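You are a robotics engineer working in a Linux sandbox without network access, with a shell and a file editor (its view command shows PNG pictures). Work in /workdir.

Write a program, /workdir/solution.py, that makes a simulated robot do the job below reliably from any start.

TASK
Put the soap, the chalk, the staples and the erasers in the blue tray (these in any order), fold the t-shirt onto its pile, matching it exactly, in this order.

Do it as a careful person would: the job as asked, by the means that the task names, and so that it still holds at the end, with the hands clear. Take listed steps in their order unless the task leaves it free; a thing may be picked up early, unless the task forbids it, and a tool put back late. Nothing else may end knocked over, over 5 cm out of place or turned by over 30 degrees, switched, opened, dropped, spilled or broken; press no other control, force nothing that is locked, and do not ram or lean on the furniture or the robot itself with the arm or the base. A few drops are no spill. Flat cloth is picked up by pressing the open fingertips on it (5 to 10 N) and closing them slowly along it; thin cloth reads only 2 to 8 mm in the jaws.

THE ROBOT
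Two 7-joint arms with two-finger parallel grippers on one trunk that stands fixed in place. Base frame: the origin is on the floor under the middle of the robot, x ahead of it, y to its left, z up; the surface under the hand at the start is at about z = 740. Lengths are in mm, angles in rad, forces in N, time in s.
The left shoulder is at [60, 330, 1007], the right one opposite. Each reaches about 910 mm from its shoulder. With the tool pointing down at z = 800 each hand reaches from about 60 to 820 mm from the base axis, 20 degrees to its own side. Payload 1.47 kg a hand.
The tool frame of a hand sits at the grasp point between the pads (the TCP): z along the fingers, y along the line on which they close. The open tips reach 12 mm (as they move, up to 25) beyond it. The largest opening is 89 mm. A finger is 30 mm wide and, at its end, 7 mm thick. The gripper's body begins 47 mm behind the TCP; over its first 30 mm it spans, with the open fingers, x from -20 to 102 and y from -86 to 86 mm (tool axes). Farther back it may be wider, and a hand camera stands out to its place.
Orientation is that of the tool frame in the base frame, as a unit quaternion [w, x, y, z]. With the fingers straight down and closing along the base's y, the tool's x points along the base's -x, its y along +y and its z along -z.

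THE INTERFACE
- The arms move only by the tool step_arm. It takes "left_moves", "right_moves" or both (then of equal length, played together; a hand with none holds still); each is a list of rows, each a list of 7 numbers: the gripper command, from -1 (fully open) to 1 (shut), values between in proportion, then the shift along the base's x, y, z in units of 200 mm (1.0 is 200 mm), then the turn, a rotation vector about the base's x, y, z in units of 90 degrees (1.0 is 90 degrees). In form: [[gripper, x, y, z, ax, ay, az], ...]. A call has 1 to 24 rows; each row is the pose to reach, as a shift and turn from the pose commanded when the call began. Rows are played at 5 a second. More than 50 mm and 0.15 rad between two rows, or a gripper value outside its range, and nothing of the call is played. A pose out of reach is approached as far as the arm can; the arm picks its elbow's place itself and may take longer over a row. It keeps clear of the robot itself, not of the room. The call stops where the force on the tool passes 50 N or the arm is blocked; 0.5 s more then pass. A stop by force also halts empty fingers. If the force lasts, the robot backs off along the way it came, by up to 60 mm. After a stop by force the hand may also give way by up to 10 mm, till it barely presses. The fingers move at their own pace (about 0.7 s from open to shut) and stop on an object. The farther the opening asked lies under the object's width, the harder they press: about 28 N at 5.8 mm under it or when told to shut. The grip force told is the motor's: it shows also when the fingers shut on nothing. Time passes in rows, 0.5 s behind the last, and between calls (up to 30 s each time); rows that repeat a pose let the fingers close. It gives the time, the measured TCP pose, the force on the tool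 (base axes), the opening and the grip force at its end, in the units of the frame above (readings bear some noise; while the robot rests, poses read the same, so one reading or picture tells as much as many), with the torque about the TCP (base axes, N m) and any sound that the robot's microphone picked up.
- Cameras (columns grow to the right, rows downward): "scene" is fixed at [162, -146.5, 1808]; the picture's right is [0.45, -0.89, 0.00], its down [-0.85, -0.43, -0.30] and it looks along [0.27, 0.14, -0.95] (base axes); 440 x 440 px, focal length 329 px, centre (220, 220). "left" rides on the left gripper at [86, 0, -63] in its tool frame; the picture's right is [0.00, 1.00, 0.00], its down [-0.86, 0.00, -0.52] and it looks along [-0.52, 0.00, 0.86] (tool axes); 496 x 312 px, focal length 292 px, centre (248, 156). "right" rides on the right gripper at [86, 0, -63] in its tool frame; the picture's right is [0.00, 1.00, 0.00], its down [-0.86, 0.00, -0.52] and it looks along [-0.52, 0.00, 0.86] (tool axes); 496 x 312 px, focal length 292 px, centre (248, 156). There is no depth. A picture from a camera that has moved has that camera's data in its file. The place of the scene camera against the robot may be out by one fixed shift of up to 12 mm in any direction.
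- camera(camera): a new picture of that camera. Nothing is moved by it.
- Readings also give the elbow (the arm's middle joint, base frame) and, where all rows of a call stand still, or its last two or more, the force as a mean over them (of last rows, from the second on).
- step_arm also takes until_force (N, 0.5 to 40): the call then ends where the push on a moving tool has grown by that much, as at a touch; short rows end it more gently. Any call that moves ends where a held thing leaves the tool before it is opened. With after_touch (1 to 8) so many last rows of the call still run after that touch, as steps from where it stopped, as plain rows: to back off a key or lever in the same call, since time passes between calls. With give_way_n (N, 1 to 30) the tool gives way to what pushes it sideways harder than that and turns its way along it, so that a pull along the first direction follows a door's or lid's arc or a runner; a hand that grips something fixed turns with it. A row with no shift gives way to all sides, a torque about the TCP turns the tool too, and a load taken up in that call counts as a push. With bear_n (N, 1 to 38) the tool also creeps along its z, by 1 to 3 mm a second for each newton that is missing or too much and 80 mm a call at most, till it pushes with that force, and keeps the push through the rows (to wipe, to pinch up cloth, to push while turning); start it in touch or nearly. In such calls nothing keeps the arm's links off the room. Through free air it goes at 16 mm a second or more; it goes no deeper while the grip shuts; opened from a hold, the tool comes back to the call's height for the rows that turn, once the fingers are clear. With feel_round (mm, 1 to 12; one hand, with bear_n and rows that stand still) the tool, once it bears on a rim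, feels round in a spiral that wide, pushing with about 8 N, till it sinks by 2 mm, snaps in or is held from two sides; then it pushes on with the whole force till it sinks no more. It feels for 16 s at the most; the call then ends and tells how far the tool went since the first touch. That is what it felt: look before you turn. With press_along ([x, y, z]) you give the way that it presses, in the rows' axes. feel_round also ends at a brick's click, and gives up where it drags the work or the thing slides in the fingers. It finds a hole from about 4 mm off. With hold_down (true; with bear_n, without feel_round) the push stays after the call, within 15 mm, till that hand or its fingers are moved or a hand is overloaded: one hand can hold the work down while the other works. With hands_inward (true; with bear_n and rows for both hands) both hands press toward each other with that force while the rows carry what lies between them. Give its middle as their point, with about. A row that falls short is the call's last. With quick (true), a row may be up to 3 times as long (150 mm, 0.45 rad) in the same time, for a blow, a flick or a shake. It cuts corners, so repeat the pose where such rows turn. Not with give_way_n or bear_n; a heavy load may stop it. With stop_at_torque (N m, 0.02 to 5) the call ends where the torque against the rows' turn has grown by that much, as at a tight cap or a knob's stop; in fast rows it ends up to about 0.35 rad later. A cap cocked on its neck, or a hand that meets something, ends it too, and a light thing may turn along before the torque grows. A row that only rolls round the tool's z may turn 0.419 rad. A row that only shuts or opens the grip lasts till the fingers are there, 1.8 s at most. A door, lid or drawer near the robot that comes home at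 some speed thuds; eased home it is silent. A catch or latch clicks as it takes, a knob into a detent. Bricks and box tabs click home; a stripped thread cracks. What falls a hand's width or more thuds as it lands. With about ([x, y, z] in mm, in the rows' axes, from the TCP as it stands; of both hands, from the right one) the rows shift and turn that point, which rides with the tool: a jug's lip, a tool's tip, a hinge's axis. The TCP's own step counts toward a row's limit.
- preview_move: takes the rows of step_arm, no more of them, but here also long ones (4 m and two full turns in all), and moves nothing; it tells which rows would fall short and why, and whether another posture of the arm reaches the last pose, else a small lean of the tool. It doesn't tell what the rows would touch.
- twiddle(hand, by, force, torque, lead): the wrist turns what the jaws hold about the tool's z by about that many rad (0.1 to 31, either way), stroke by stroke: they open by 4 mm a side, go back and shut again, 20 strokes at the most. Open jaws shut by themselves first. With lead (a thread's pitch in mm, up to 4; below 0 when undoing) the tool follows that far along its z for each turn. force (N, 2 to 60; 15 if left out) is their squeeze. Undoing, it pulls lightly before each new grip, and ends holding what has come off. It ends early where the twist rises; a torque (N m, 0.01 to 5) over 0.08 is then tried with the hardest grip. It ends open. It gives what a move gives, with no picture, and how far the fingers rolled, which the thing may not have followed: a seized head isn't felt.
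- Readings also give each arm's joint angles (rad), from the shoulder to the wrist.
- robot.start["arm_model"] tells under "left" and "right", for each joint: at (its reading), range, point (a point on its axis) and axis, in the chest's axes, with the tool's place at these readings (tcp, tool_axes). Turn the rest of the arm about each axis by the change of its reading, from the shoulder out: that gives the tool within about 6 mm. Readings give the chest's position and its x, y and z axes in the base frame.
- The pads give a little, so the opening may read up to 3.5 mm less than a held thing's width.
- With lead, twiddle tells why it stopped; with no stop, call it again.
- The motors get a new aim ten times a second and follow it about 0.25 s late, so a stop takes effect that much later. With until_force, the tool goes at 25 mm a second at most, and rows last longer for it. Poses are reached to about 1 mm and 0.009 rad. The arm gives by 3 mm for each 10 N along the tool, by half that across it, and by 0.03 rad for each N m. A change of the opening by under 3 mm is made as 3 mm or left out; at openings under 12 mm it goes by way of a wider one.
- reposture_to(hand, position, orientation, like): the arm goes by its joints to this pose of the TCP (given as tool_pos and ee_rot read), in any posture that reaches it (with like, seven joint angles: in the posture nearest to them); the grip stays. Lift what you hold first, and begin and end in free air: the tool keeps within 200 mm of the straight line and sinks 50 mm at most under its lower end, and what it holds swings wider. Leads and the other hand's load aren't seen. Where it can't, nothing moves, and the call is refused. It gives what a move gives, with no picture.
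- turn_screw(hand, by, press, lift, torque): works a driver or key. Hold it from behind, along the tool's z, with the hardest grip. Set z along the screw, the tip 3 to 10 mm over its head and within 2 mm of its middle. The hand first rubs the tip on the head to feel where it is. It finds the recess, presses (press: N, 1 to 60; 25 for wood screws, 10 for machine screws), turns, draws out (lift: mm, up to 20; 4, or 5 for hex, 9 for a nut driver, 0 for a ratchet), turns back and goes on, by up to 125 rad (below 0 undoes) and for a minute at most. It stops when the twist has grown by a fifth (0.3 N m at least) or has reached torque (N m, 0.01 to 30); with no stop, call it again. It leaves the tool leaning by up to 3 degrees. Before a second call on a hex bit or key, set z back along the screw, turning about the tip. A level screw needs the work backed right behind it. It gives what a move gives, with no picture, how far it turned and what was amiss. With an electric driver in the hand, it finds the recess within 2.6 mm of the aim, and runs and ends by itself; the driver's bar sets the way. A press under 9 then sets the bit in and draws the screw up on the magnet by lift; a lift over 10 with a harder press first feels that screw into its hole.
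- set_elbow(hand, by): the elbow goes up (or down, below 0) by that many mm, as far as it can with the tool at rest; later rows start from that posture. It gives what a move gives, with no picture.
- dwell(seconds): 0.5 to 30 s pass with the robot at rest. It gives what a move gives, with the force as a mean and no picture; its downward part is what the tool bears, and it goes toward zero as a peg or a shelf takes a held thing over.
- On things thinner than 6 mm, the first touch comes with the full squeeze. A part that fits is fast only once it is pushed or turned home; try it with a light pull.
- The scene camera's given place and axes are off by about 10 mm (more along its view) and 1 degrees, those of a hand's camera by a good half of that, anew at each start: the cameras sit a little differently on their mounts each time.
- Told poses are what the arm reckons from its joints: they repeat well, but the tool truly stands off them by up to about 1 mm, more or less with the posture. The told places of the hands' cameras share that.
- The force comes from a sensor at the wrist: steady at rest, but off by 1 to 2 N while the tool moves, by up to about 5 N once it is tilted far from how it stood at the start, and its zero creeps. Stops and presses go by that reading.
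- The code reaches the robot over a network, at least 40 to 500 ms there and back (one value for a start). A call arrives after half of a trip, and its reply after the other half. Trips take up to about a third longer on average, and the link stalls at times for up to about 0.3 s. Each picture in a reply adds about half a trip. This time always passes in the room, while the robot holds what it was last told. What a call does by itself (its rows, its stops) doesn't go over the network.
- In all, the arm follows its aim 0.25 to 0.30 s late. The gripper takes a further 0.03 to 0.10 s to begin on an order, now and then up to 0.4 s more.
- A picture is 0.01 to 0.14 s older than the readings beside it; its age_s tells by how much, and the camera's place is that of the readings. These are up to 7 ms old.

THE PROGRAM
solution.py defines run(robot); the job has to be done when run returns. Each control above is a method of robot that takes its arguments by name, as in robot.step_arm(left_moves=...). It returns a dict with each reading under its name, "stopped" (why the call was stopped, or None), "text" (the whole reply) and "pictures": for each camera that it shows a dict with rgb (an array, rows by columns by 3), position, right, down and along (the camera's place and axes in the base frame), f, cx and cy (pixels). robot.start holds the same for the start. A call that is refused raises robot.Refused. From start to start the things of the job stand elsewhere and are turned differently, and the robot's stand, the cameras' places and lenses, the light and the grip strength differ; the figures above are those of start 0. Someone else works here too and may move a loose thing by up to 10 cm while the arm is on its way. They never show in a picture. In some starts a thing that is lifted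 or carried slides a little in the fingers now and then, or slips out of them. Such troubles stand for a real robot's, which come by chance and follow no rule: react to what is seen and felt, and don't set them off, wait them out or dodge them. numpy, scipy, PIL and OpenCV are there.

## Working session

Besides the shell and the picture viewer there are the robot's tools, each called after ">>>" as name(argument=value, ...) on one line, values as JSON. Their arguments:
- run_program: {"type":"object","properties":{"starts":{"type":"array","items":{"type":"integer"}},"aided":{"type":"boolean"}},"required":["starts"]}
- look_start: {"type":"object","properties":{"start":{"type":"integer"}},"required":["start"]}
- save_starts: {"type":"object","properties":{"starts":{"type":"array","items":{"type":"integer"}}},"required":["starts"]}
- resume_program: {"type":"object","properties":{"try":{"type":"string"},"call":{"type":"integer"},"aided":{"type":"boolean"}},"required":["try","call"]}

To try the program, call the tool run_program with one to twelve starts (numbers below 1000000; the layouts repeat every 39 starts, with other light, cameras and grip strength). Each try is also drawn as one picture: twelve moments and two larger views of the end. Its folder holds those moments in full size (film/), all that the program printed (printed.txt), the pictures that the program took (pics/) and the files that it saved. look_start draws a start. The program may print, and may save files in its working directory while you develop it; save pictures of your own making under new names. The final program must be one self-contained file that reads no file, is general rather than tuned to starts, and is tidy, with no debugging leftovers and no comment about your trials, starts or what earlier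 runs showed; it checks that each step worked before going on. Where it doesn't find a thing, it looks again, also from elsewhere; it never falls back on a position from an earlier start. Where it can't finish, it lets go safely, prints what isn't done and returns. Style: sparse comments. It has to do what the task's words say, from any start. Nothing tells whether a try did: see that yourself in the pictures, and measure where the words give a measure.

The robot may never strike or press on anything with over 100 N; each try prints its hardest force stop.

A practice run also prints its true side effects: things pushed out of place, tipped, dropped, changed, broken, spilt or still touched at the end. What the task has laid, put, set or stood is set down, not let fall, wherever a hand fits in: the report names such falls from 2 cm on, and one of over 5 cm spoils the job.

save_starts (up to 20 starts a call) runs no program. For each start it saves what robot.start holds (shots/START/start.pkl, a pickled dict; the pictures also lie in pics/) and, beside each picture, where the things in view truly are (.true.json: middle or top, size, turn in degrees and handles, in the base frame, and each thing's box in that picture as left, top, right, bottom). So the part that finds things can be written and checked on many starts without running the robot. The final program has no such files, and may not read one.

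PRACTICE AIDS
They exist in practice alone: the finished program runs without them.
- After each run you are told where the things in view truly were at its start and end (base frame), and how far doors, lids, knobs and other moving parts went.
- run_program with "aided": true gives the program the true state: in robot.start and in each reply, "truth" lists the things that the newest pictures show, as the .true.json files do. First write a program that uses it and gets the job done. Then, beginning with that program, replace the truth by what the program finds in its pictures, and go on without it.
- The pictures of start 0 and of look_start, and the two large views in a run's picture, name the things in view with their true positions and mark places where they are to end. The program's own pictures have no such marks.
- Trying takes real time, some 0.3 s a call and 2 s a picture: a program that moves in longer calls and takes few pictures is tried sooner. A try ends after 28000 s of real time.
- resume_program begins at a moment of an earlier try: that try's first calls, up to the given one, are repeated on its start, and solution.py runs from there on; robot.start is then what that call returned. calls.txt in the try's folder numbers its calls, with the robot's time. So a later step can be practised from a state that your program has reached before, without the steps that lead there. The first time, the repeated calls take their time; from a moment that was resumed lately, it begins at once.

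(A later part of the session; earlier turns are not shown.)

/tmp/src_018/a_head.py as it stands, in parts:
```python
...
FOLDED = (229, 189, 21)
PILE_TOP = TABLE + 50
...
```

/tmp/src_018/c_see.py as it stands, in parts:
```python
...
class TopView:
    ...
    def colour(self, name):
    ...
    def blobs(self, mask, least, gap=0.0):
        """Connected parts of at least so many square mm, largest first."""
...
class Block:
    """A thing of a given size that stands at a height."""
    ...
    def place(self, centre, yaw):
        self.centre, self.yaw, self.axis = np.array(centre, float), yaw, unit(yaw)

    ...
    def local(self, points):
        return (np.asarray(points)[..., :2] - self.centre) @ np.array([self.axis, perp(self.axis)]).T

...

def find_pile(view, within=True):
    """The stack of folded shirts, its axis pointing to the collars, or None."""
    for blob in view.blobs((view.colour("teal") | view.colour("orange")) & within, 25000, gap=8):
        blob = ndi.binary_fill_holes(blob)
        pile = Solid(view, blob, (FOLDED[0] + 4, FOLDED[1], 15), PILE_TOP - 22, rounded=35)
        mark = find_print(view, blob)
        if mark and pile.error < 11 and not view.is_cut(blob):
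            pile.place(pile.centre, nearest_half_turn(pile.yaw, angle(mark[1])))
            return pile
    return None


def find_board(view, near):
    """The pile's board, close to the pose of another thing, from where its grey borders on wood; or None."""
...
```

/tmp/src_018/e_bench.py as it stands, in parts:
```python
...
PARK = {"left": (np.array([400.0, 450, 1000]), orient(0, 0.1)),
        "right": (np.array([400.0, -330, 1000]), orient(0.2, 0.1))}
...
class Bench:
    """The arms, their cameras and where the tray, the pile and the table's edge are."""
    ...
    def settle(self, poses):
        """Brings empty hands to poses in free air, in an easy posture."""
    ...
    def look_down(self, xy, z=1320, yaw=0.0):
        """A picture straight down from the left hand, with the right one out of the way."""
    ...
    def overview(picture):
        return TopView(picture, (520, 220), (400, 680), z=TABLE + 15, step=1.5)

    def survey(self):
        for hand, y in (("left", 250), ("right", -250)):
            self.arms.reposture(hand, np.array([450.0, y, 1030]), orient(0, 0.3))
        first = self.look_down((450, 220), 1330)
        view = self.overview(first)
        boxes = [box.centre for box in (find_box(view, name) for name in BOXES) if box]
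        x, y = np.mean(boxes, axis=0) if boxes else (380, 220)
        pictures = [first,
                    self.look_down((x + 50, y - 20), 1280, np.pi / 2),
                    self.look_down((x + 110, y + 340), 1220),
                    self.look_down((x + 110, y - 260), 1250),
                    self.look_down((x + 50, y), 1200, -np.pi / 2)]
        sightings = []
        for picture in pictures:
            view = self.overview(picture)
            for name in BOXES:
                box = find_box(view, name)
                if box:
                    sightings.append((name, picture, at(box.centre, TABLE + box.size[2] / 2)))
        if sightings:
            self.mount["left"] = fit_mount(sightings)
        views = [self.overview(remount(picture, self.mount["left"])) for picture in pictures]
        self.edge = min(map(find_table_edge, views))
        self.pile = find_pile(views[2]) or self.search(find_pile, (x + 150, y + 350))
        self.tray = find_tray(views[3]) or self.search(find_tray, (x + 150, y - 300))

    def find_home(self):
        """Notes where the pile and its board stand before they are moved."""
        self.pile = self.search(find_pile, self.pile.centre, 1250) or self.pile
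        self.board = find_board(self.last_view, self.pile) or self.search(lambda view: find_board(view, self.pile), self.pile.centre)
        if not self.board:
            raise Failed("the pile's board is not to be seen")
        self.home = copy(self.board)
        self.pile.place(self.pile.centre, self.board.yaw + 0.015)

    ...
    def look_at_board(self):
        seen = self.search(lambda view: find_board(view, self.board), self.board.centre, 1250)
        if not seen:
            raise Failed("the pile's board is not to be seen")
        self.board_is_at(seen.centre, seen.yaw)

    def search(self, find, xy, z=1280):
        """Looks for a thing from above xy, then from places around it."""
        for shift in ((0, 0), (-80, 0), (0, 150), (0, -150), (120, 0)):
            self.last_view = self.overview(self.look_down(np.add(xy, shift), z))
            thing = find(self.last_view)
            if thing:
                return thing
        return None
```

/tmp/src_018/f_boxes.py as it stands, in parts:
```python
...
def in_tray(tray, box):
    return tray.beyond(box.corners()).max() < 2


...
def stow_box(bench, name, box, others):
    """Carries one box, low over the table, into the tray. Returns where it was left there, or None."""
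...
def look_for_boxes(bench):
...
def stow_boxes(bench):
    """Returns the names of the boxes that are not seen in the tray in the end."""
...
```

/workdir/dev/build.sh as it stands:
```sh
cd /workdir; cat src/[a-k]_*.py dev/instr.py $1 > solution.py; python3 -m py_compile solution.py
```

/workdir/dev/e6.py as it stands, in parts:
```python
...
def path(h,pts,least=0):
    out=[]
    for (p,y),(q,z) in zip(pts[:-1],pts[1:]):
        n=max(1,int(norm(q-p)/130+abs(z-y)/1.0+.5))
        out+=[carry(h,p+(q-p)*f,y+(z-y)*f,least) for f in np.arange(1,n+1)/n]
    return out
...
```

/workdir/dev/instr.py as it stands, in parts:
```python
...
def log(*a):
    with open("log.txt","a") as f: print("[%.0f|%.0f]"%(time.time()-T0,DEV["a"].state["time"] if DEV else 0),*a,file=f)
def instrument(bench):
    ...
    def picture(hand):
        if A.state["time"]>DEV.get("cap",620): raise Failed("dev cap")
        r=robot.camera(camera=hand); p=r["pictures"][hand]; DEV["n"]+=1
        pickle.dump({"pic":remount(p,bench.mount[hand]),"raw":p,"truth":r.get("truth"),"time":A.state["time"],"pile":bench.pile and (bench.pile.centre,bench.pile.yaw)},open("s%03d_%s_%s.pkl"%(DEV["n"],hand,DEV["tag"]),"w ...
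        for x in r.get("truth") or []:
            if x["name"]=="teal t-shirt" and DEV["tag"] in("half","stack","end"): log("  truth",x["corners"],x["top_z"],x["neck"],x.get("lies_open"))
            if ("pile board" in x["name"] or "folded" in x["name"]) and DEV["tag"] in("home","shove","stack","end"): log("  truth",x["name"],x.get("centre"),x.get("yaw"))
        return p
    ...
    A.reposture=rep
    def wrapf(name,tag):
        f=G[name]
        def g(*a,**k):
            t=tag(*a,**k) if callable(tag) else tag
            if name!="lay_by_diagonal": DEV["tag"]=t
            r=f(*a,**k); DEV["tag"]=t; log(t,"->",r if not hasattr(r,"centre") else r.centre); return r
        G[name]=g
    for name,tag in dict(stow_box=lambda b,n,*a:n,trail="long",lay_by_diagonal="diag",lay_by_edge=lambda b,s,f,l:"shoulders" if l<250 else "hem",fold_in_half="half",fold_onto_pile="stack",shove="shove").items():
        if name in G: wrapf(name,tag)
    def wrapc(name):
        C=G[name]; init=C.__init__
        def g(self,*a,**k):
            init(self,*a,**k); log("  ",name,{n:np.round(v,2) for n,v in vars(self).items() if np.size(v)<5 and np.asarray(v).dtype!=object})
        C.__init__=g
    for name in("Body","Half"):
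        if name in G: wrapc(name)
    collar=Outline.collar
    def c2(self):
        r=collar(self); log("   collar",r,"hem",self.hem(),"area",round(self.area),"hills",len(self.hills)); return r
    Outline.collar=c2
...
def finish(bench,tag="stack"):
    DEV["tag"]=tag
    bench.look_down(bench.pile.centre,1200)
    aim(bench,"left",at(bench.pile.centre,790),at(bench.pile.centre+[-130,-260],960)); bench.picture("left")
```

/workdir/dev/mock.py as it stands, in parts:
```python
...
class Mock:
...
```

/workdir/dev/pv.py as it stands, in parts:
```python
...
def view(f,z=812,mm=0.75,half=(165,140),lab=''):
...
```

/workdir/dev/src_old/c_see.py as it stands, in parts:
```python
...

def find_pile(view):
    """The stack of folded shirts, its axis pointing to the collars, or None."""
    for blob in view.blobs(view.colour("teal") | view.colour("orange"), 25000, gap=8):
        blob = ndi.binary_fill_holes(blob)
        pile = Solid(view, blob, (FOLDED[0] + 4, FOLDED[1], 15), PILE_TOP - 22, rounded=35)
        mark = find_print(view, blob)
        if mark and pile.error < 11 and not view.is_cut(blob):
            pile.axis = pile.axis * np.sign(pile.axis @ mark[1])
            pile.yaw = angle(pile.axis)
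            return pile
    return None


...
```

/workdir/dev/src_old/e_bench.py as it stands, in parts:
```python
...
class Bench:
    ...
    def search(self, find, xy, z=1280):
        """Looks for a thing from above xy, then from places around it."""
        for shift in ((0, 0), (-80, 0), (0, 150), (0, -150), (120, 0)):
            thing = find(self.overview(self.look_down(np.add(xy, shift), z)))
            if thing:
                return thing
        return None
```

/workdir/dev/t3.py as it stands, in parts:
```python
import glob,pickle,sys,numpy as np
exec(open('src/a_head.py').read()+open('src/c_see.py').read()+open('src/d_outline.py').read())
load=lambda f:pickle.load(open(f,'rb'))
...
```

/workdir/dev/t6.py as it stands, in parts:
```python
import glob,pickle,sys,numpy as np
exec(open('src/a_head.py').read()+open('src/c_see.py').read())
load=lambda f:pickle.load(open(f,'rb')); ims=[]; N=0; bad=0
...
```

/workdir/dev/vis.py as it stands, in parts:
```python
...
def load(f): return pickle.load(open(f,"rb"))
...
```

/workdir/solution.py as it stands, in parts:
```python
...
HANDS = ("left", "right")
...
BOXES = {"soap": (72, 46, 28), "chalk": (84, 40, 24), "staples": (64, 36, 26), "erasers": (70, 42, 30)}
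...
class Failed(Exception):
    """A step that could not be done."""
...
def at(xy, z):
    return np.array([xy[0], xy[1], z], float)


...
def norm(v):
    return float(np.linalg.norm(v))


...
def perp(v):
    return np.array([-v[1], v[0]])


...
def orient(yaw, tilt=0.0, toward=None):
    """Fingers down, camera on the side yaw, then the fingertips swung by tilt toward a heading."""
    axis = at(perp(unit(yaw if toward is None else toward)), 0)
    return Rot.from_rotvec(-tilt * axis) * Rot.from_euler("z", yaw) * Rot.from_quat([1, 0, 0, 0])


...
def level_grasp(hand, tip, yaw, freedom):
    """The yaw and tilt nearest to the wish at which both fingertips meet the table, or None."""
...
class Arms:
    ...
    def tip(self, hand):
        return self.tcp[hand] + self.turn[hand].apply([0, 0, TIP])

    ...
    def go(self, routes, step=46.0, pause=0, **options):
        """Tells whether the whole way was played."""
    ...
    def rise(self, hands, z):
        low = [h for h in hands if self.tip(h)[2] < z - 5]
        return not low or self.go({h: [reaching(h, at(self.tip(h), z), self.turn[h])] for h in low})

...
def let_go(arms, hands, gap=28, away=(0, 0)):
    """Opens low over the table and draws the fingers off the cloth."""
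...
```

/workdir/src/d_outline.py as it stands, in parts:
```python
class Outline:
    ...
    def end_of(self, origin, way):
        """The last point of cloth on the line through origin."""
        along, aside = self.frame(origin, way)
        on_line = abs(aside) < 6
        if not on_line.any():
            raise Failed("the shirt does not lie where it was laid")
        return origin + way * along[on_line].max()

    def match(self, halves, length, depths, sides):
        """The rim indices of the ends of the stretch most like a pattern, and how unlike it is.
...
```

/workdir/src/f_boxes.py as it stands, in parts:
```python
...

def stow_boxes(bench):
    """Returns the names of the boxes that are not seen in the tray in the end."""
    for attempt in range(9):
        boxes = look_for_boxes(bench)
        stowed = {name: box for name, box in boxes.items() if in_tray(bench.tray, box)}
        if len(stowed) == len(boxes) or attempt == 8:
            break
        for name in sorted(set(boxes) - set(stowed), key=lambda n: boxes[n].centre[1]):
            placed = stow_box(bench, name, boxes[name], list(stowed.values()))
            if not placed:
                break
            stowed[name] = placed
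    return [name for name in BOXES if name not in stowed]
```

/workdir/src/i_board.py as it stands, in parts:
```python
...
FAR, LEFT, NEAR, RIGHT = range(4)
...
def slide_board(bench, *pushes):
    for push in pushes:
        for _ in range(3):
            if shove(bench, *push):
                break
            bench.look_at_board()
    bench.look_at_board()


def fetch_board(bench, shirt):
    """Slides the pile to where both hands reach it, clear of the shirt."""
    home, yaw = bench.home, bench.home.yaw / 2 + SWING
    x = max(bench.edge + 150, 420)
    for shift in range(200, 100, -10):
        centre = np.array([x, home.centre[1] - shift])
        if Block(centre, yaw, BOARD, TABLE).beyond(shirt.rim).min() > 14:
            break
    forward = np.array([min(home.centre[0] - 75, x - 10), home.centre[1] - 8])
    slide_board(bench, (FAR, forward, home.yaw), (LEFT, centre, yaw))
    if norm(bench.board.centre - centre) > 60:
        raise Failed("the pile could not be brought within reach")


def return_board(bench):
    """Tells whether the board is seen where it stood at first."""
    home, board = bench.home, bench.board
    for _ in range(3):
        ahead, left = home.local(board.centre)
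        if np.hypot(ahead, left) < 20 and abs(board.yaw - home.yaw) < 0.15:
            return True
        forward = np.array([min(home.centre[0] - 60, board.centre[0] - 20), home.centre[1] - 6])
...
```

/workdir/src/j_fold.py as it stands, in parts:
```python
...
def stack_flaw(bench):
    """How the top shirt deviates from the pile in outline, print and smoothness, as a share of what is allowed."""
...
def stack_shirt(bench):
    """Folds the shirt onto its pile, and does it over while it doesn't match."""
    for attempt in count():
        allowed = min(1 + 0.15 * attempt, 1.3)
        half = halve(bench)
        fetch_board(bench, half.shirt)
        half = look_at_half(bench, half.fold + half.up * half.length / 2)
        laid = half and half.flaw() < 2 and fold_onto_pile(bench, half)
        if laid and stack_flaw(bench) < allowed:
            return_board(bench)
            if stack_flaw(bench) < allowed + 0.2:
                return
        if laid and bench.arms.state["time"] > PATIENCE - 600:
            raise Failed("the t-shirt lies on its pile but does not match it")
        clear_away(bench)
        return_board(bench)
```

```bash
cd /workdir; cat > src/k_run.py <<'E'
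# ---------------------------------------------------------------- the job

def give_up(bench):
    """Lets go, and puts the pile back if it was moved."""
    shut = [hand for hand in HANDS if bench.arms.gap[hand] < 20]
    if shut:
        let_go(bench.arms, shut, gap=60)
    if bench.home:
        try:
            return_board(bench)
        except Failed as reason:
            print(f"Not done: putting the pile back ({reason}).")


def run(robot):
    bench = Bench(robot)
    to_do = ["putting the boxes in the tray", "folding the t-shirt onto its pile"]
    try:
        bench.survey()
        stow_boxes(bench)
        to_do.pop(0)
        stack_shirt(bench)
    except Failed as reason:
        print(f"Not done: {' and '.join(to_do)} ({reason}).")
        give_up(bench)
    bench.arms.rise(HANDS, 900)
    bench.settle(PARK)
E
python3 - <<'E'
import sys; sys.path.insert(0,'dev'); from ed import sub
sub('src/d_outline.py','''        on_line = abs(aside) < 6
        if not on_line.any():
            raise Failed("the shirt does not lie where it was laid")
        return origin + way * along[on_line].max()
''','''        return origin + way * along[abs(aside) < 6].max(initial=0)
''')
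sub('src/e_bench.py','''(x + 150, y - 300))
''','''(x + 150, y - 300))
        if not self.tray:
            raise Failed("the blue tray is not to be seen")
''')
sub('src/e_bench.py','''        self.pile = self.search(find_pile, self.pile.centre, 1250) or self.pile
        self.board = find_board(self.last_view, self.pile) or self.search(lambda view: find_board(view, self.pile), self.pile.centre)
        if not self.board:
            raise Failed("the pile's board is not to be seen")
''','''        def find(view):
            pile = find_pile(view)
            board = pile and find_board(view, pile)
            return board and (pile, board)

        found = self.search(find, self.pile.centre if self.pile else self.tray.centre + [0, 680], 1250)
        if not found:
            raise Failed("the pile and its board are not to be seen")
        self.pile, self.board = found
''')
sub('src/e_bench.py','''moved."""
        def find''','''moved."""

        def find''')
sub('src/e_bench.py','''            self.last_view = self.overview(self.look_down(np.add(xy, shift), z))
            thing = find(self.last_view)
''','''            thing = find(self.overview(self.look_down(np.add(xy, shift), z)))
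''')
sub('src/e_bench.py','find_pile(views[2]) or self.search(find_pile, (x + 150, y + 350))','find_pile(views[2])')
sub('src/c_see.py','def find_pile(view, within=True):','def find_pile(view):')
sub('src/c_see.py','view.blobs((view.colour("teal") | view.colour("orange")) & within, 25000, gap=8)','view.blobs(view.colour("teal") | view.colour("orange"), 25000, gap=8)')
s=open('src/f_boxes.py').read()
a=s.index('def stow_boxes')
s=s[:a]+'''def stow_boxes(bench):
    for attempt in count():
        boxes = look_for_boxes(bench)
        stowed = {name: box for name, box in boxes.items() if in_tray(bench.tray, box)}
        outside = sorted(set(boxes) - set(stowed), key=lambda name: boxes[name].centre[1])
        if not outside:
            break
        if attempt == 12:
            raise Failed(f"still outside: {', '.join(outside)}")
        for name in outside:
            placed = stow_box(bench, name, boxes[name], list(stowed.values()))
            if not placed:
                break
            stowed[name] = placed
    for name in sorted(set(BOXES) - set(stowed)):
        print(f"Not done: the {name} box is not to be seen.")


'''
open('src/f_boxes.py','w').write(s)
s=open('src/i_board.py').read()
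a=s.index('    forward = np.array([min(home.centre[0] - 75')
s=s[:a]+'''    bench.look_at_board()
    forward = np.array([min(home.centre[0] - 75, x - 10), home.centre[1] - 8])
    slide_board(bench, (FAR, forward, home.yaw), (LEFT, centre, yaw))
    for _ in range(3):
        if norm(bench.board.centre - centre) < 45:
            return
        slide_board(bench, (side_toward(bench.board, centre), centre, yaw))
    raise Failed("the pile could not be brought within reach")


def return_board(bench):
    home, board = bench.home, bench.board
    for attempt in range(6):
        slack = 1 if attempt < 3 else 2
        if norm(board.centre - home.centre) < 20 * slack and abs(board.yaw - home.yaw) < 0.15 * slack:
            return
        if home.local(board.centre)[1] < -60:
            forward = np.array([min(home.centre[0] - 60, board.centre[0] - 20), home.centre[1] - 6])
            slide_board(bench, (RIGHT, forward, home.yaw), (NEAR, home.centre, home.yaw))
        else:
            slide_board(bench, (side_toward(board, home.centre), home.centre, home.yaw))
    raise Failed("the pile's board would not go back to its place")


'''
s=s.replace('''def fetch_board(''','''def side_toward(board, centre):
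    """The edge on which to push the board toward a place."""
    ahead, left = board.local(centre)
    return (NEAR if ahead > 0 else FAR) if abs(ahead) > abs(left) else (RIGHT if left > 0 else LEFT)


def fetch_board(''')
open('src/i_board.py','w').write(s)
sub('src/j_fold.py','''doesn't match."""
''','''doesn't match."""
    bench.find_home()
''')
sub('dev/instr.py','fold_onto_pile="stack",shove="shove"','fold_onto_pile="stack",shove="shove",stack_flaw="check",clear_away="clear",stow_boxes="boxes"')
sub('dev/instr.py','in("half","stack","end")','in("half","stack","end","check","pat")')
sub('dev/instr.py','in("home","shove","stack","end")','in("home","shove","check","end")')
sub('dev/instr.py','''    for name in("Body","Half"):''','''    fh=Bench.find_home
    def fh2(self):
        log("mount",bench.mount["left"].round(3),"edge",bench.edge,"pile",bench.pile.centre,bench.pile.yaw,"tray",bench.tray.centre,bench.tray.yaw)
        DEV["tag"]="home"; fh(self); log("home",bench.home.centre,bench.home.yaw,"pile",bench.pile.centre,bench.pile.yaw)
    Bench.find_home=fh2
    for name in("Body","Half"):''')
E
cat > dev/run4.py <<'E'
_init=Bench.__init__
def init(self,robot):
    _init(self,robot); instrument(self); DEV.update(cap=CAP,bench=self)
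Bench.__init__=init
CAP=760
_run=run
def pat(bench):
    A,p=bench.arms,bench.pile; DEV["tag"]="pat"
    for a,b in ((-90,55),(-90,-45)):
        xy=p.centre+a*p.axis+b*perp(p.axis); g=level_grasp("left",at(xy,800),p.yaw,0.3)
        if not g: continue
        turn=orient(*g)
        A.go({"left":[(at(xy,900),turn,50),(at(xy,840),)]}); A.go({"left":[(at(xy,780),)]},until_force=8); log("pat",A.tip("left")); A.go({"left":[(at(xy,850),)]},step=15); A.rise(["left"],900)
    finish(bench,"pat")
def run(robot):
    try:
        _run(robot); b=DEV["bench"]
        if b.arms.state["time"]<CAP:
            DEV["cap"]=1e4; finish(b,"end")
            if b.arms.state["time"]<470: pat(b)
    except Exception:
        import traceback; log(traceback.format_exc())
E
sh dev/build.sh dev/run4.py; python3 -m pyflakes solution.py 2>&1 | head
cat > dev/t5.py <<'E'
import sys,os; sys.path.insert(0,'/workdir/dev'); from mock import *
os.makedirs('/tmp/m',exist_ok=True); os.chdir('/tmp/m'); open('log.txt','w')
exec(open('/workdir/solution.py').read())
r=Mock(0); b=Bench(r); p='018_start0/s0%02d*'
r.q=[p%i for i in range(1,6)]; b.survey(); print(b.edge,b.pile.centre,b.tray.centre)
try:
    r.q=[p%15]; stow_boxes(b)
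    r.hold=6; r.q=[p%i for i in (16,17,18,19,20,21,22,16,23,24,25,16,27,28,29,17,18,19,20,21,22,16,23,24,25,16)]
    DEV["cap"]=500
    stack_shirt(b)
finally:
    print(open('log.txt').read()[-5000:])
E
ls runs/018_start0/*.pkl | tr '\n' ' '; python3 dev/t5.py 2>&1 | cut -c1-170 | tail -70
```

```text
python3.13: No module named pyflakes
runs/018_start0/s001_left_survey.pkl runs/018_start0/s002_left_survey.pkl runs/018_start0/s003_left_survey.pkl runs/018_start0/s004_left_survey.pkl runs/018_start0/s005_left_survey.pkl runs/018_start0/s006_left_survey.pkl runs/018_start0/s007_right_erasers.pkl runs/018_start0/s008_right_erasers.pkl runs/018_start0/s009_right_staples.pkl runs/018_start0/s010_right_staples.pkl runs/018_start0/s011_right_chalk.pkl runs/018_start0/s012_right_chalk.pkl runs/018_start0/s013_left_soap.pkl runs/018_start0/s014_left_soap.pkl runs/018_start0/s015_left_soap.pkl runs/018_start0/s016_left_home.pkl runs/018_start0/s017_left_home.pkl runs/018_start0/s018_left_long.pkl runs/018_start0/s019_left_long.pkl runs/018_start0/s020_left_diag.pkl runs/018_start0/s021_left_shoulders.pkl runs/018_start0/s022_left_half.pkl runs/018_start0/s023_left_shove.pkl runs/018_start0/s024_left_half.pkl runs/018_start0/s025_left_stack.pkl runs/018_start0/s026_left_stack.pkl runs/018_start0/s027_left_stack.pkl runs/018_start0/s028_left_shove.pkl runs/018_start0/s029_left_shove.pkl runs/018_start0/s030_left_shove.pkl runs/018_start0/s031_left_long.pkl runs/018_start0/s032_left_long.pkl runs/018_start0/s033_left_diag.pkl runs/018_start0/s034_left_long.pkl 287.5189937598749 [531.71 559.64] [ 517.9 -132.8]
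[3|34] boxes -> None
[3|34] mount [-10.43   1.79   3.53   0.02   0.02  -0.01] edge 287.5189937598749 pile [531.71 559.64] 0.19407797827796952 tray [ 514.11 -133.41] 0.027831560200728633
[3|40] home [530.19 564.73] 0.13205178809804713 pile [532.97 560.7 ] 0.14705178809804714
[3|45]    collar None hem None area 27884 hills 0
[3|50]    bear l:[660, 120, 746] F[0.0, 0.0, 0.0] o6
[3|61] long -> True
[3|71]    bear l:[510, 130, 746] F[0.0, 0.0, 0.0] o6
[3|82] long -> True
[3|99]    bear l:[808, 377, 752] F[0.0, 0.0, 0.0] o6 r:[459, 76, 746] F[0.0, 0.0, 0.0] o6
[3|108]    unti l:[264, 374, 1035] F[0.0, 0.0, 0.0] o6 r:[301, -104, 1035] F[0.0, 0.0, 0.0] o6
[3|119] diag -> None
[3|125]    collar 660 hem None area 92336 hills 0
[3|136]    bear l:[443, 359, 746] F[0.0, 0.0, 0.0] o6 r:[375, 169, 746] F[0.0, 0.0, 0.0] o6
[3|146]    unti l:[860, 232, 1175] F[0.0, 0.0, 0.0] o6 r:[804, 13, 1175] F[0.0, 0.0, 0.0] o6
[3|158] shoulders -> [-0.97  0.25]
[3|164]    collar 682 hem (405, 253) area 128596 hills 508
[3|164]    Body {'print_width': 86.83, 'skew': -0.07, 'up': array([-0.99,  0.17]), 'drop': 232.15, 'middle': array([521.07, 192.21]), 'sides': array([146.73, 156.72])}
[3|176]    bear l:[545, 328, 746] F[0.0, 0.0, 0.0] o6 r:[499, 66, 746] F[0.0, 0.0, 0.0] o6
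[3|184]    unti l:[680, 192, 980] F[0.0, 0.0, 0.0] o6 r:[395, 192, 980] F[0.0, 0.0, 0.0] o6
[3|198]    collar 413 hem (225, 65) area 76620 hills 571
[3|198]    Half {'up': array([0.04, 1.  ]), 'fold': array([533.07, -36.  ]), 'length': 231.86, 'sun': 101.4, 'neck': -12.33, 'sides': array([158.07, 166.23])}
[3|198] half -> <__main__.Half object at 0x7f3631f134d0>
[4|215] shove -> True
[4|228] shove -> True
[4|241]    collar 413 hem (226, 66) area 76444 hills 567
[4|241]    Half {'up': array([0.04, 1.  ]), 'fold': array([532.64, -35.74]), 'length': 230.97, 'sun': 101.12, 'neck': -11.86, 'sides': array([157.13, 165.35])}
[4|253]    bear l:[649, 136, 752] F[0.0, 0.0, 0.0] o6 r:[633, -13, 759] F[0.0, 0.0, 0.0] o6
[4|267]    unti l:[548, 397, 1125] F[0.0, 0.0, 0.0] o6 r:[438, 275, 1125] F[0.0, 0.0, 0.0] o6
[4|284] stack -> True
[4|291] check -> 0.6223897340450009
[4|303] shove -> True
[4|316] shove -> True
[4|322] check -> inf
[4|331]    bear l:[447, 263, 754] F[0.0, 0.0, 0.0] o6
[4|340] long -> True
[4|340] clear -> None
[4|349]    collar None hem None area 27884 hills 0
[4|355]    bear l:[660, 120, 746] F[0.0, 0.0, 0.0] o6
[4|366] long -> True
[4|376]    bear l:[510, 130, 746] F[0.0, 0.0, 0.0] o6
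[4|387] long -> True
[4|404]    bear l:[808, 377, 752] F[0.0, 0.0, 0.0] o6 r:[459, 76, 746] F[0.0, 0.0, 0.0] o6
[4|413]    unti l:[264, 374, 1035] F[0.0, 0.0, 0.0] o6 r:[301, -104, 1035] F[0.0, 0.0, 0.0] o6
[4|424] diag -> None
[5|429]    collar 660 hem None area 92336 hills 0
[5|441]    bear l:[443, 359, 746] F[0.0, 0.0, 0.0] o6 r:[375, 169, 746] F[0.0, 0.0, 0.0] o6
[5|450]    unti l:[860, 232, 1175] F[0.0, 0.0, 0.0] o6 r:[804, 13, 1175] F[0.0, 0.0, 0.0] o6
[5|463] shoulders -> [-0.97  0.25]
[5|469]    collar 682 hem (405, 253) area 128596 hills 508
[5|469]    Body {'print_width': 86.83, 'skew': -0.07, 'up': array([-0.99,  0.17]), 'drop': 232.15, 'middle': array([521.07, 192.21]), 'sides': array([146.73, 156.72])}
[5|481]    bear l:[545, 328, 746] F[0.0, 0.0, 0.0] o6 r:[499, 66, 746] F[0.0, 0.0, 0.0] o6
[5|489]    unti l:[680, 192, 980] F[0.0, 0.0, 0.0] o6 r:[395, 192, 980] F[0.0, 0.0, 0.0] o6

Traceback (most recent call last):
  File "/workdir/dev/t5.py", line 10, in <module>
    stack_shirt(b)
    ~~~~~~~~~~~^^^
  File "<string>", line 1348, in stack_shirt
  File "<string>", line 1278, in halve
  File "<string>", line 1424, in g
  File "<string>", line 1239, in fold_in_half
  File "<string>", line 1271, in look_at_half
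  File "<string>", line 821, in look_at_shirt
  File "<string>", line 588, in look_down
  File "<string>", line 563, in picture
  File "<string>", line 1397, in picture
Failed: dev cap
```

```bash
cd /workdir; cat > dev/t17.py <<'E'
import sys; sys.path.insert(0,'/workdir/dev'); from t13 import *
for run in sorted(glob.glob('runs/01[78]_start*')):
    st=sorted(glob.glob(run+'/*_stack.pkl')+glob.glob(run+'/*_end.pkl'))
    if not st: continue
    d=pickle.load(open(st[0],'rb'))
    class B: pile=Block(*d['pile'],FOLDED,PILE_TOP-21); look_down=lambda *a:d['pic']
    print(run,round(stack_flaw(B()),2))
E
python3 dev/t17.py
```

```text
runs/017_start0 1.03
runs/017_start14 0.72
runs/017_start17 2.37
runs/017_start18 0.74
runs/017_start23 0.84
runs/017_start3 1.0
runs/017_start7 0.75
runs/017_start9 3.35
runs/018_start0 0.62
runs/018_start1 0.87
runs/018_start11 0.77
runs/018_start14 1.0
runs/018_start17 1.0
runs/018_start18 0.53
runs/018_start19 1.0
runs/018_start23 0.71
runs/018_start3 0.78
runs/018_start7 0.78
runs/018_start9 0.72
```

>>> run_program(starts=[2,5,6,8,10,12,13,15,16,21,26,36], aided=true)

```text
start 2: the program ran to its end; ended at 415 s after 189 calls; force stops 0; side effects: none; picture: runs/019_start2/film.png
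truly, at the start (base frame, mm): soap middle [404.0, 337.0, 754.0], turned -122.0 degrees; soft tray top [606.0, -154.0, 744.0], turned -95.0 degrees; chalk middle [417.0, 225.0, 752.0], turned -69.0 degrees; staples middle [449.0, 102.0, 753.0], turned -66.0 degrees; erasers middle [464.0, -5.0, 755.0], turned -99.0 degrees; teal t-shirt middle [653.0, 172.0, 772.0], its own corners (two of the hem, then the upper outer ends) [[574.0, 168.0, 741.0], [646.0, 177.0, 741.0], [702.0, 74.0, 741.0], [598.0, 249.0, 741.0]], the middle of its top edge [737.0, 150.0, 745.0], 21% lying open; blue tray middle [606.0, -154.0, 755.0], turned -95.0 degrees; soft goods tote middle [762.0, -390.0, 785.0], turned -90.0 degrees
truly, at the end (base frame, mm): soap middle [511.0, -144.0, 758.0], turned -95.0 degrees; soft tray top [604.0, -153.0, 744.0], turned -95.0 degrees; chalk middle [589.0, -142.0, 756.0], turned -95.0 degrees; staples middle [646.0, -147.0, 757.0], turned -94.0 degrees; erasers middle [703.0, -153.0, 759.0], turned -94.0 degrees; teal t-shirt middle [565.0, 507.0, 803.0], its own corners (two of the hem, then the upper outer ends) [[637.0, 499.0, 800.0], [616.0, 461.0, 802.0], [599.0, 524.0, 801.0], [586.0, 477.0, 790.0]], the middle of its top edge [685.0, 507.0, 789.0], 29% lying open; folded teal t-shirt middle [570.0, 511.0, 779.0], turned -94.0 degrees; folded teal t-shirt middle [580.0, 511.0, 758.0], turned -97.0 degrees; pile board middle [567.0, 516.0, 744.0], turned -95.0 degrees; blue tray middle [604.0, -153.0, 755.0], turned -95.0 degrees; yellow hose plug middle [644.0, 692.0, 754.0], turned -179.0 degrees

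start 5: the program ran to its end; ended at 463 s after 183 calls; force stops 0; side effects: none; picture: runs/019_start5/film.png
truly, at the start (base frame, mm): soap middle [459.0, 402.0, 754.0], turned -91.0 degrees; soft tray top [540.0, -131.0, 744.0], turned -92.0 degrees; chalk middle [439.0, 231.0, 752.0], turned -111.0 degrees; staples middle [448.0, 124.0, 753.0], turned -106.0 degrees; erasers middle [457.0, 27.0, 755.0], turned -62.0 degrees; teal t-shirt middle [653.0, 222.0, 772.0], its own corners (two of the hem, then the upper outer ends) [[574.0, 218.0, 741.0], [646.0, 227.0, 741.0], [702.0, 124.0, 741.0], [598.0, 299.0, 741.0]], the middle of its top edge [737.0, 200.0, 745.0], 21% lying open; blue tray middle [540.0, -131.0, 755.0], turned -92.0 degrees; folded teal t-shirt middle [580.0, 574.0, 779.0], turned -89.0 degrees; folded teal t-shirt middle [590.0, 578.0, 758.0], turned -91.0 degrees; pile board middle [577.0, 579.0, 744.0], turned -90.0 degrees
truly, at the end (base frame, mm): soap middle [443.0, -129.0, 758.0], turned -91.0 degrees; soft tray top [536.0, -132.0, 744.0], turned -91.0 degrees; chalk middle [514.0, -131.0, 756.0], turned -91.0 degrees; staples middle [570.0, -132.0, 757.0], turned -91.0 degrees; erasers middle [628.0, -133.0, 759.0], turned -90.0 degrees; teal t-shirt middle [561.0, 575.0, 801.0], its own corners (two of the hem, then the upper outer ends) [[640.0, 588.0, 795.0], [646.0, 546.0, 791.0], [588.0, 609.0, 805.0], [584.0, 548.0, 797.0]], the middle of its top edge [677.0, 583.0, 791.0], 29% lying open; folded teal t-shirt middle [577.0, 575.0, 779.0], turned -88.0 degrees; folded teal t-shirt middle [587.0, 579.0, 758.0], turned -91.0 degrees; pile board middle [573.0, 579.0, 744.0], turned -90.0 degrees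; blue tray middle [536.0, -132.0, 755.0], turned -91.0 degrees; soft goods tote middle [762.0, -340.0, 785.0], turned -90.0 degrees

start 6: the program ran to its end; ended at 529 s after 220 calls; force stops 0; side effects: none; picture: runs/019_start6/film.png
truly, at the start (base frame, mm): soap middle [341.0, 368.0, 754.0], turned -87.0 degrees; soft tray top [504.0, -118.0, 744.0], turned -92.0 degrees; chalk middle [361.0, 243.0, 752.0], turned -119.0 degrees; staples middle [291.0, 123.0, 753.0], turned -90.0 degrees; erasers middle [318.0, -8.0, 755.0], turned -76.0 degrees; teal t-shirt middle [550.0, 226.0, 775.0], its own corners (two of the hem, then the upper outer ends) [[557.0, 270.0, 741.0], [577.0, 220.0, 742.0], [559.0, 111.0, 741.0], [492.0, 266.0, 741.0]], the middle of its top edge [549.0, 197.0, 796.0], 18% lying open; blue tray middle [504.0, -118.0, 755.0], turned -92.0 degrees; soft goods tote middle [662.0, -340.0, 785.0], turned -90.0 degrees
truly, at the end (base frame, mm): soap middle [410.0, -112.0, 758.0], turned -91.0 degrees; soft tray top [503.0, -117.0, 744.0], turned -92.0 degrees; chalk middle [492.0, -124.0, 756.0], turned -91.0 degrees; staples middle [549.0, -125.0, 757.0], turned -92.0 degrees; erasers middle [600.0, -125.0, 759.0], turned -91.0 degrees; teal t-shirt middle [460.0, 554.0, 805.0], its own corners (two of the hem, then the upper outer ends) [[520.0, 539.0, 796.0], [516.0, 505.0, 807.0], [488.0, 565.0, 808.0], [489.0, 524.0, 797.0]], the middle of its top edge [584.0, 567.0, 791.0], 29% lying open; folded teal t-shirt middle [483.0, 558.0, 779.0], turned -87.0 degrees; folded teal t-shirt middle [494.0, 561.0, 758.0], turned -89.0 degrees; pile board middle [478.0, 558.0, 744.0], turned -87.0 degrees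; blue tray middle [503.0, -117.0, 755.0], turned -92.0 degrees; soft goods tote middle [662.0, -340.0, 785.0], turned -90.0 degrees; yellow hose plug middle [544.0, 742.0, 754.0], turned -179.0 degrees

start 8: the program ran to its end; ended at 719 s after 320 calls; force stops 0; side effects: none; picture: runs/019_start8/film.png
truly, at the start (base frame, mm): soap middle [456.0, 328.0, 754.0], turned -100.0 degrees; soft tray top [572.0, -182.0, 744.0], turned -93.0 degrees; chalk middle [427.0, 217.0, 752.0], turned -118.0 degrees; staples middle [396.0, 74.0, 753.0], turned -80.0 degrees; erasers middle [455.0, -49.0, 755.0], turned -83.0 degrees; teal t-shirt middle [650.0, 176.0, 775.0], its own corners (two of the hem, then the upper outer ends) [[657.0, 220.0, 741.0], [677.0, 170.0, 742.0], [659.0, 61.0, 741.0], [592.0, 216.0, 741.0]], the middle of its top edge [649.0, 147.0, 796.0], 18% lying open; blue tray middle [572.0, -182.0, 755.0], turned -93.0 degrees
truly, at the end (base frame, mm): soap middle [473.0, -176.0, 758.0], turned -93.0 degrees; soft tray top [567.0, -182.0, 744.0], turned -93.0 degrees; chalk middle [545.0, -185.0, 756.0], turned -93.0 degrees; staples middle [602.0, -189.0, 757.0], turned -92.0 degrees; erasers middle [660.0, -193.0, 759.0], turned -93.0 degrees; teal t-shirt middle [541.0, 491.0, 805.0], its own corners (two of the hem, then the upper outer ends) [[591.0, 454.0, 799.0], [610.0, 410.0, 801.0], [571.0, 513.0, 805.0], [568.0, 452.0, 790.0]], the middle of its top edge [667.0, 498.0, 794.0], 28% lying open; folded teal t-shirt middle [559.0, 495.0, 779.0], turned -91.0 degrees; folded teal t-shirt middle [569.0, 497.0, 758.0], turned -94.0 degrees; pile board middle [555.0, 500.0, 744.0], turned -93.0 degrees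; blue tray middle [567.0, -182.0, 755.0], turned -93.0 degrees; soft goods tote middle [743.0, -389.0, 785.0], turned -89.0 degrees

start 10: the program ran to its end; ended at 417 s after 186 calls; force stops 0; side effects: none; picture: runs/019_start10/film.png
truly, at the start (base frame, mm): soap middle [295.0, 401.0, 754.0], turned -89.0 degrees; soft tray top [505.0, -74.0, 744.0], turned -94.0 degrees; chalk middle [359.0, 286.0, 752.0], turned -92.0 degrees; staples middle [363.0, 187.0, 753.0], turned -80.0 degrees; erasers middle [302.0, 63.0, 755.0], turned -65.0 degrees; teal t-shirt middle [547.0, 254.0, 772.0], its own corners (two of the hem, then the upper outer ends) [[626.0, 259.0, 741.0], [554.0, 250.0, 741.0], [497.0, 352.0, 741.0], [602.0, 177.0, 741.0]], the middle of its top edge [463.0, 276.0, 745.0], 20% lying open; blue tray middle [505.0, -74.0, 755.0], turned -94.0 degrees
truly, at the end (base frame, mm): soap middle [473.0, -70.0, 758.0], turned -93.0 degrees; soft tray top [503.0, -74.0, 744.0], turned -94.0 degrees; chalk middle [409.0, -66.0, 756.0], turned -93.0 degrees; staples middle [537.0, -84.0, 757.0], turned -93.0 degrees; erasers middle [596.0, -86.0, 759.0], turned -94.0 degrees; teal t-shirt middle [422.0, 614.0, 802.0], its own corners (two of the hem, then the upper outer ends) [[494.0, 610.0, 796.0], [496.0, 567.0, 801.0], [460.0, 629.0, 803.0], [449.0, 569.0, 790.0]], the middle of its top edge [542.0, 609.0, 791.0], 29% lying open; folded teal t-shirt middle [435.0, 613.0, 779.0], turned -94.0 degrees; folded teal t-shirt middle [445.0, 612.0, 758.0], turned -96.0 degrees; pile board middle [431.0, 618.0, 744.0], turned -95.0 degrees; soft goods tote middle [662.0, -290.0, 785.0], turned -90.0 degrees; blue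 tray middle [503.0, -74.0, 755.0], turned -94.0 degrees; yellow hose plug middle [544.0, 792.0, 754.0], turned -179.0 degrees; yellow hose plug middle [582.0, 792.0, 754.0], turned -178.0 degrees

start 12: the program ran to its end; ended at 661 s after 396 calls; force stops 0; side effects: none; picture: runs/019_start12/film.png
truly, at the start (base frame, mm): soap middle [312.0, 317.0, 754.0], turned -107.0 degrees; soft tray top [433.0, -172.0, 744.0], turned -91.0 degrees; chalk middle [296.0, 185.0, 752.0], turned -76.0 degrees; staples middle [357.0, 70.0, 753.0], turned -93.0 degrees; erasers middle [361.0, -30.0, 755.0], turned -89.0 degrees; teal t-shirt middle [547.0, 154.0, 772.0], its own corners (two of the hem, then the upper outer ends) [[626.0, 159.0, 741.0], [554.0, 150.0, 741.0], [498.0, 252.0, 741.0], [602.0, 77.0, 741.0]], the middle of its top edge [463.0, 176.0, 745.0], 20% lying open; blue tray middle [433.0, -172.0, 755.0], turned -91.0 degrees; soft goods tote middle [662.0, -390.0, 785.0], turned -90.0 degrees
truly, at the end (base frame, mm): soft tray top [433.0, -172.0, 744.0], turned -91.0 degrees; staples middle [357.0, 70.0, 753.0], turned -93.0 degrees; erasers middle [394.0, -41.0, 755.0], turned -108.0 degrees; teal t-shirt middle [547.0, 154.0, 772.0], its own corners (two of the hem, then the upper outer ends) [[626.0, 159.0, 741.0], [554.0, 150.0, 741.0], [498.0, 252.0, 741.0], [602.0, 77.0, 741.0]], the middle of its top edge [463.0, 176.0, 745.0], 20% lying open; folded teal t-shirt middle [453.0, 506.0, 779.0], turned -87.0 degrees; folded teal t-shirt middle [465.0, 512.0, 758.0], turned -89.0 degrees; pile board middle [450.0, 511.0, 744.0], turned -88.0 degrees; blue tray middle [433.0, -172.0, 755.0], turned -91.0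 degrees; soft goods tote middle [662.0, -390.0, 785.0], turned -90.0 degrees; yellow hose plug middle [544.0, 692.0, 754.0], turned -179.0 degrees
Not done: putting the boxes in the tray and folding the t-shirt onto its pile (still outside: erasers, staples, chalk, soap).

start 13: the program ran to its end; ended at 599 s after 395 calls; force stops 0; side effects: soft erasers on the floor; soft tray was pushed out of place; picture: runs/019_start13/film.png
truly, at the start (base frame, mm): soap middle [328.0, 471.0, 754.0], turned -106.0 degrees; soft tray top [478.0, -30.0, 744.0], turned -91.0 degrees; chalk middle [362.0, 358.0, 752.0], turned -67.0 degrees; staples middle [291.0, 216.0, 753.0], turned -71.0 degrees; erasers middle [312.0, 107.0, 755.0], turned -94.0 degrees; teal t-shirt middle [547.0, 304.0, 772.0], its own corners (two of the hem, then the upper outer ends) [[626.0, 308.0, 741.0], [554.0, 299.0, 741.0], [498.0, 402.0, 741.0], [602.0, 227.0, 741.0]], the middle of its top edge [463.0, 326.0, 745.0], 20% lying open; blue tray middle [478.0, -30.0, 755.0], turned -91.0 degrees; soft goods tote middle [662.0, -240.0, 785.0], turned -90.0 degrees
truly, at the end (base frame, mm): soap middle [328.0, 471.0, 754.0], turned -106.0 degrees; soft tray top [397.0, -12.0, 744.0], turned -89.0 degrees; chalk middle [362.0, 358.0, 752.0], turned -67.0 degrees; staples middle [291.0, 216.0, 753.0], turned -71.0 degrees; teal t-shirt middle [547.0, 304.0, 772.0], its own corners (two of the hem, then the upper outer ends) [[626.0, 308.0, 741.0], [554.0, 299.0, 741.0], [498.0, 402.0, 741.0], [602.0, 227.0, 741.0]], the middle of its top edge [463.0, 326.0, 745.0], 20% lying open; folded teal t-shirt middle [448.0, 655.0, 779.0], turned -95.0 degrees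; folded teal t-shirt middle [458.0, 653.0, 758.0], turned -98.0 degrees; pile board middle [446.0, 660.0, 744.0], turned -97.0 degrees; soft goods tote middle [662.0, -240.0, 785.0], turned -90.0 degrees; blue tray middle [397.0, -12.0, 755.0], turned -89.0 degrees; yellow hose plug middle [544.0, 842.0, 754.0], turned -179.0 degrees; yellow hose plug middle [582.0, 842.0, 754.0], turned -178.0 degrees
Not done: putting the boxes in the tray and folding the t-shirt onto its pile (still outside: staples, chalk, soap).

start 15: the program ran to its end; ended at 766 s after 386 calls; force stops 0; side effects: soft board was pushed out of place; picture: runs/019_start15/film.png
truly, at the start (base frame, mm): soap middle [248.0, 324.0, 754.0], turned -82.0 degrees; soft tray top [418.0, -173.0, 744.0], turned -87.0 degrees; chalk middle [302.0, 219.0, 752.0], turned -106.0 degrees; staples middle [262.0, 105.0, 753.0], turned -121.0 degrees; erasers middle [253.0, -32.0, 755.0], turned -75.0 degrees; teal t-shirt middle [497.0, 154.0, 772.0], its own corners (two of the hem, then the upper outer ends) [[576.0, 159.0, 741.0], [504.0, 150.0, 741.0], [448.0, 252.0, 741.0], [552.0, 77.0, 741.0]], the middle of its top edge [413.0, 176.0, 745.0], 20% lying open; soft goods tote middle [625.0, -393.0, 785.0], turned -90.0 degrees; blue tray middle [418.0, -173.0, 755.0], turned -87.0 degrees
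truly, at the end (base frame, mm): soap middle [336.0, -175.0, 758.0], turned -87.0 degrees; soft tray top [418.0, -173.0, 744.0], turned -87.0 degrees; chalk middle [398.0, -171.0, 756.0], turned -87.0 degrees; staples middle [453.0, -168.0, 757.0], turned -87.0 degrees; erasers middle [510.0, -167.0, 759.0], turned -87.0 degrees; teal t-shirt middle [313.0, 505.0, 801.0], its own corners (two of the hem, then the upper outer ends) [[374.0, 492.0, 792.0], [397.0, 445.0, 799.0], [349.0, 517.0, 801.0], [329.0, 458.0, 791.0]], the middle of its top edge [436.0, 498.0, 791.0], 30% lying open; folded teal t-shirt middle [334.0, 502.0, 779.0], turned -92.0 degrees; folded teal t-shirt middle [343.0, 501.0, 758.0], turned -96.0 degrees; pile board middle [330.0, 505.0, 744.0], turned -95.0 degrees; blue tray middle [418.0, -173.0, 755.0], turned -87.0 degrees; soft goods tote middle [625.0, -393.0, 785.0], turned -90.0 degrees; yellow hose plug middle [494.0, 692.0, 754.0], turned -179.0 degrees; yellow hose plug middle [532.0, 692.0, 754.0], turned -178.0 degrees; red hose plug middle [566.0, 692.0, 754.0], turned 0.0 degrees; yellow hose middle [512.0, 784.0, 751.0]
Not done: folding the t-shirt onto its pile (the pile's board would not go back to its place).
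Not done: putting the pile back (dev cap).

start 16: the program ran to its end; ended at 811 s after 326 calls; force stops 0; side effects: none; picture: runs/019_start16/film.png
truly, at the start (base frame, mm): soap middle [451.0, 390.0, 754.0], turned -117.0 degrees; soft tray top [592.0, -127.0, 744.0], turned -91.0 degrees; chalk middle [404.0, 290.0, 752.0], turned -92.0 degrees; staples middle [433.0, 147.0, 753.0], turned -123.0 degrees; erasers middle [445.0, 22.0, 755.0], turned -61.0 degrees; teal t-shirt middle [650.0, 200.0, 775.0], its own corners (two of the hem, then the upper outer ends) [[643.0, 156.0, 741.0], [623.0, 206.0, 742.0], [640.0, 316.0, 741.0], [708.0, 160.0, 741.0]], the middle of its top edge [651.0, 230.0, 796.0], 18% lying open; blue tray middle [592.0, -127.0, 755.0], turned -91.0 degrees; soft goods tote middle [762.0, -340.0, 785.0], turned -90.0 degrees
truly, at the end (base frame, mm): soap middle [557.0, -125.0, 758.0], turned -91.0 degrees; soft tray top [589.0, -127.0, 744.0], turned -91.0 degrees; chalk middle [494.0, -124.0, 756.0], turned -91.0 degrees; staples middle [631.0, -127.0, 757.0], turned -90.0 degrees; erasers middle [683.0, -127.0, 759.0], turned -91.0 degrees; teal t-shirt middle [551.0, 76.0, 748.0], its own corners (two of the hem, then the upper outer ends) [[398.0, 135.0, 741.0], [689.0, 150.0, 743.0], [787.0, 107.0, 744.0], [369.0, 106.0, 741.0]], the middle of its top edge [544.0, 200.0, 742.0], 53% lying open; folded teal t-shirt middle [579.0, 565.0, 779.0], turned -89.0 degrees; folded teal t-shirt middle [589.0, 569.0, 758.0], turned -92.0 degrees; pile board middle [575.0, 570.0, 744.0], turned -91.0 degrees; blue tray middle [589.0, -127.0, 755.0], turned -91.0 degrees; soft goods tote middle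 [762.0, -340.0, 785.0], turned -90.0 degrees
Not done: folding the t-shirt onto its pile (dev cap).
Not done: putting the pile back (dev cap).

start 21: the program ran to its end; ended at 119 s after 67 calls; force stops 0; side effects: none; picture: runs/019_start21/film.png
truly, at the start (base frame, mm): soap middle [392.0, 419.0, 754.0], turned -80.0 degrees; soft tray top [525.0, -87.0, 744.0], turned -88.0 degrees; chalk middle [390.0, 291.0, 752.0], turned -86.0 degrees; staples middle [402.0, 158.0, 753.0], turned -87.0 degrees; erasers middle [413.0, 46.0, 755.0], turned -88.0 degrees; teal t-shirt middle [600.0, 250.0, 775.0], its own corners (two of the hem, then the upper outer ends) [[593.0, 206.0, 741.0], [573.0, 256.0, 742.0], [590.0, 366.0, 741.0], [658.0, 210.0, 741.0]], the middle of its top edge [601.0, 280.0, 796.0], 18% lying open; blue tray middle [525.0, -87.0, 755.0], turned -88.0 degrees; soft goods tote middle [712.0, -290.0, 785.0], turned -90.0 degrees
truly, at the end (base frame, mm): soap middle [492.0, -88.0, 758.0], turned -89.0 degrees; soft tray top [524.0, -87.0, 744.0], turned -88.0 degrees; chalk middle [429.0, -90.0, 756.0], turned -89.0 degrees; staples middle [566.0, -83.0, 757.0], turned -89.0 degrees; erasers middle [624.0, -83.0, 759.0], turned -89.0 degrees; teal t-shirt middle [600.0, 250.0, 775.0], its own corners (two of the hem, then the upper outer ends) [[593.0, 206.0, 741.0], [573.0, 256.0, 742.0], [590.0, 366.0, 741.0], [658.0, 210.0, 741.0]], the middle of its top edge [601.0, 280.0, 796.0], 18% lying open; blue tray middle [524.0, -87.0, 755.0], turned -88.0 degrees; soft goods tote middle [712.0, -290.0, 785.0], turned -90.0 degrees

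start 26: the program ran to its end; ended at 737 s after 293 calls; force stops 0; side effects: none; picture: runs/019_start26/film.png
truly, at the start (base frame, mm): soap middle [357.0, 424.0, 754.0], turned -81.0 degrees; soft tray top [481.0, -84.0, 744.0], turned -91.0 degrees; chalk middle [307.0, 284.0, 752.0], turned -85.0 degrees; staples middle [325.0, 166.0, 753.0], turned -110.0 degrees; erasers middle [306.0, 58.0, 755.0], turned -94.0 degrees; teal t-shirt middle [550.0, 276.0, 775.0], its own corners (two of the hem, then the upper outer ends) [[557.0, 320.0, 741.0], [577.0, 270.0, 742.0], [559.0, 161.0, 741.0], [492.0, 316.0, 741.0]], the middle of its top edge [549.0, 247.0, 796.0], 18% lying open; blue tray middle [481.0, -84.0, 755.0], turned -91.0 degrees; soft goods tote middle [641.0, -290.0, 785.0], turned -89.0 degrees
truly, at the end (base frame, mm): soap middle [450.0, -92.0, 758.0], turned -90.0 degrees; soft tray top [480.0, -87.0, 744.0], turned -90.0 degrees; chalk middle [385.0, -93.0, 756.0], turned -89.0 degrees; staples middle [515.0, -95.0, 757.0], turned -90.0 degrees; erasers middle [573.0, -94.0, 759.0], turned -90.0 degrees; teal t-shirt middle [441.0, 597.0, 804.0], its own corners (two of the hem, then the upper outer ends) [[513.0, 582.0, 791.0], [501.0, 534.0, 802.0], [468.0, 615.0, 805.0], [468.0, 586.0, 790.0]], the middle of its top edge [552.0, 613.0, 791.0], 28% lying open; folded teal t-shirt middle [446.0, 598.0, 779.0], turned -86.0 degrees; pile board middle [442.0, 603.0, 744.0], turned -88.0 degrees; soft goods tote middle [641.0, -290.0, 785.0], turned -89.0 degrees; blue tray middle [480.0, -87.0, 755.0], turned -90.0 degrees; yellow hose plug middle [544.0, 792.0, 754.0], turned -179.0 degrees; yellow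 hose plug middle [582.0, 792.0, 754.0], turned -178.0 degrees

start 36: the program ran to its end; ended at 765 s after 379 calls; force stops 0; side effects: soft board was pushed out of place; picture: runs/019_start36/film.png
truly, at the start (base frame, mm): soap middle [357.0, 287.0, 754.0], turned -87.0 degrees; soft tray top [468.0, -225.0, 744.0], turned -88.0 degrees; chalk middle [300.0, 156.0, 752.0], turned -97.0 degrees; staples middle [346.0, 37.0, 753.0], turned -116.0 degrees; erasers middle [303.0, -71.0, 755.0], turned -78.0 degrees; teal t-shirt middle [550.0, 126.0, 775.0], its own corners (two of the hem, then the upper outer ends) [[557.0, 170.0, 741.0], [577.0, 120.0, 742.0], [559.0, 11.0, 741.0], [492.0, 166.0, 741.0]], the middle of its top edge [549.0, 97.0, 796.0], 18% lying open; blue tray middle [468.0, -225.0, 755.0], turned -88.0 degrees; soft goods tote middle [662.0, -440.0, 785.0], turned -90.0 degrees
truly, at the end (base frame, mm): soap middle [386.0, -226.0, 758.0], turned -87.0 degrees; soft tray top [470.0, -225.0, 744.0], turned -88.0 degrees; chalk middle [448.0, -220.0, 756.0], turned -88.0 degrees; staples middle [505.0, -219.0, 757.0], turned -87.0 degrees; erasers middle [563.0, -218.0, 759.0], turned -87.0 degrees; teal t-shirt middle [402.0, 459.0, 806.0], its own corners (two of the hem, then the upper outer ends) [[461.0, 434.0, 791.0], [464.0, 388.0, 805.0], [424.0, 492.0, 806.0], [440.0, 433.0, 791.0]], the middle of its top edge [519.0, 474.0, 791.0], 28% lying open; folded teal t-shirt middle [411.0, 459.0, 779.0], turned -85.0 degrees; folded teal t-shirt middle [423.0, 466.0, 758.0], turned -87.0 degrees; pile board middle [407.0, 463.0, 744.0], turned -86.0 degrees; blue tray middle [470.0, -225.0, 755.0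], turned -88.0 degrees; yellow hose plug middle [544.0, 642.0, 754.0], turned -179.0 degrees; yellow hose plug middle [582.0, 642.0, 754.0], turned -178.0 degrees; soft goods tote middle [662.0, -440.0, 785.0], turned -90.0 degrees; red hose plug middle [616.0, 642.0, 754.0], turned 0.0 degrees; red hose plug middle [654.0, 642.0, 754.0], turned -180.0 degrees; yellow hose middle [562.0, 734.0, 751.0]
Not done: folding the t-shirt onto its pile (the pile's board would not go back to its place).
Not done: putting the pile back (dev cap).
```

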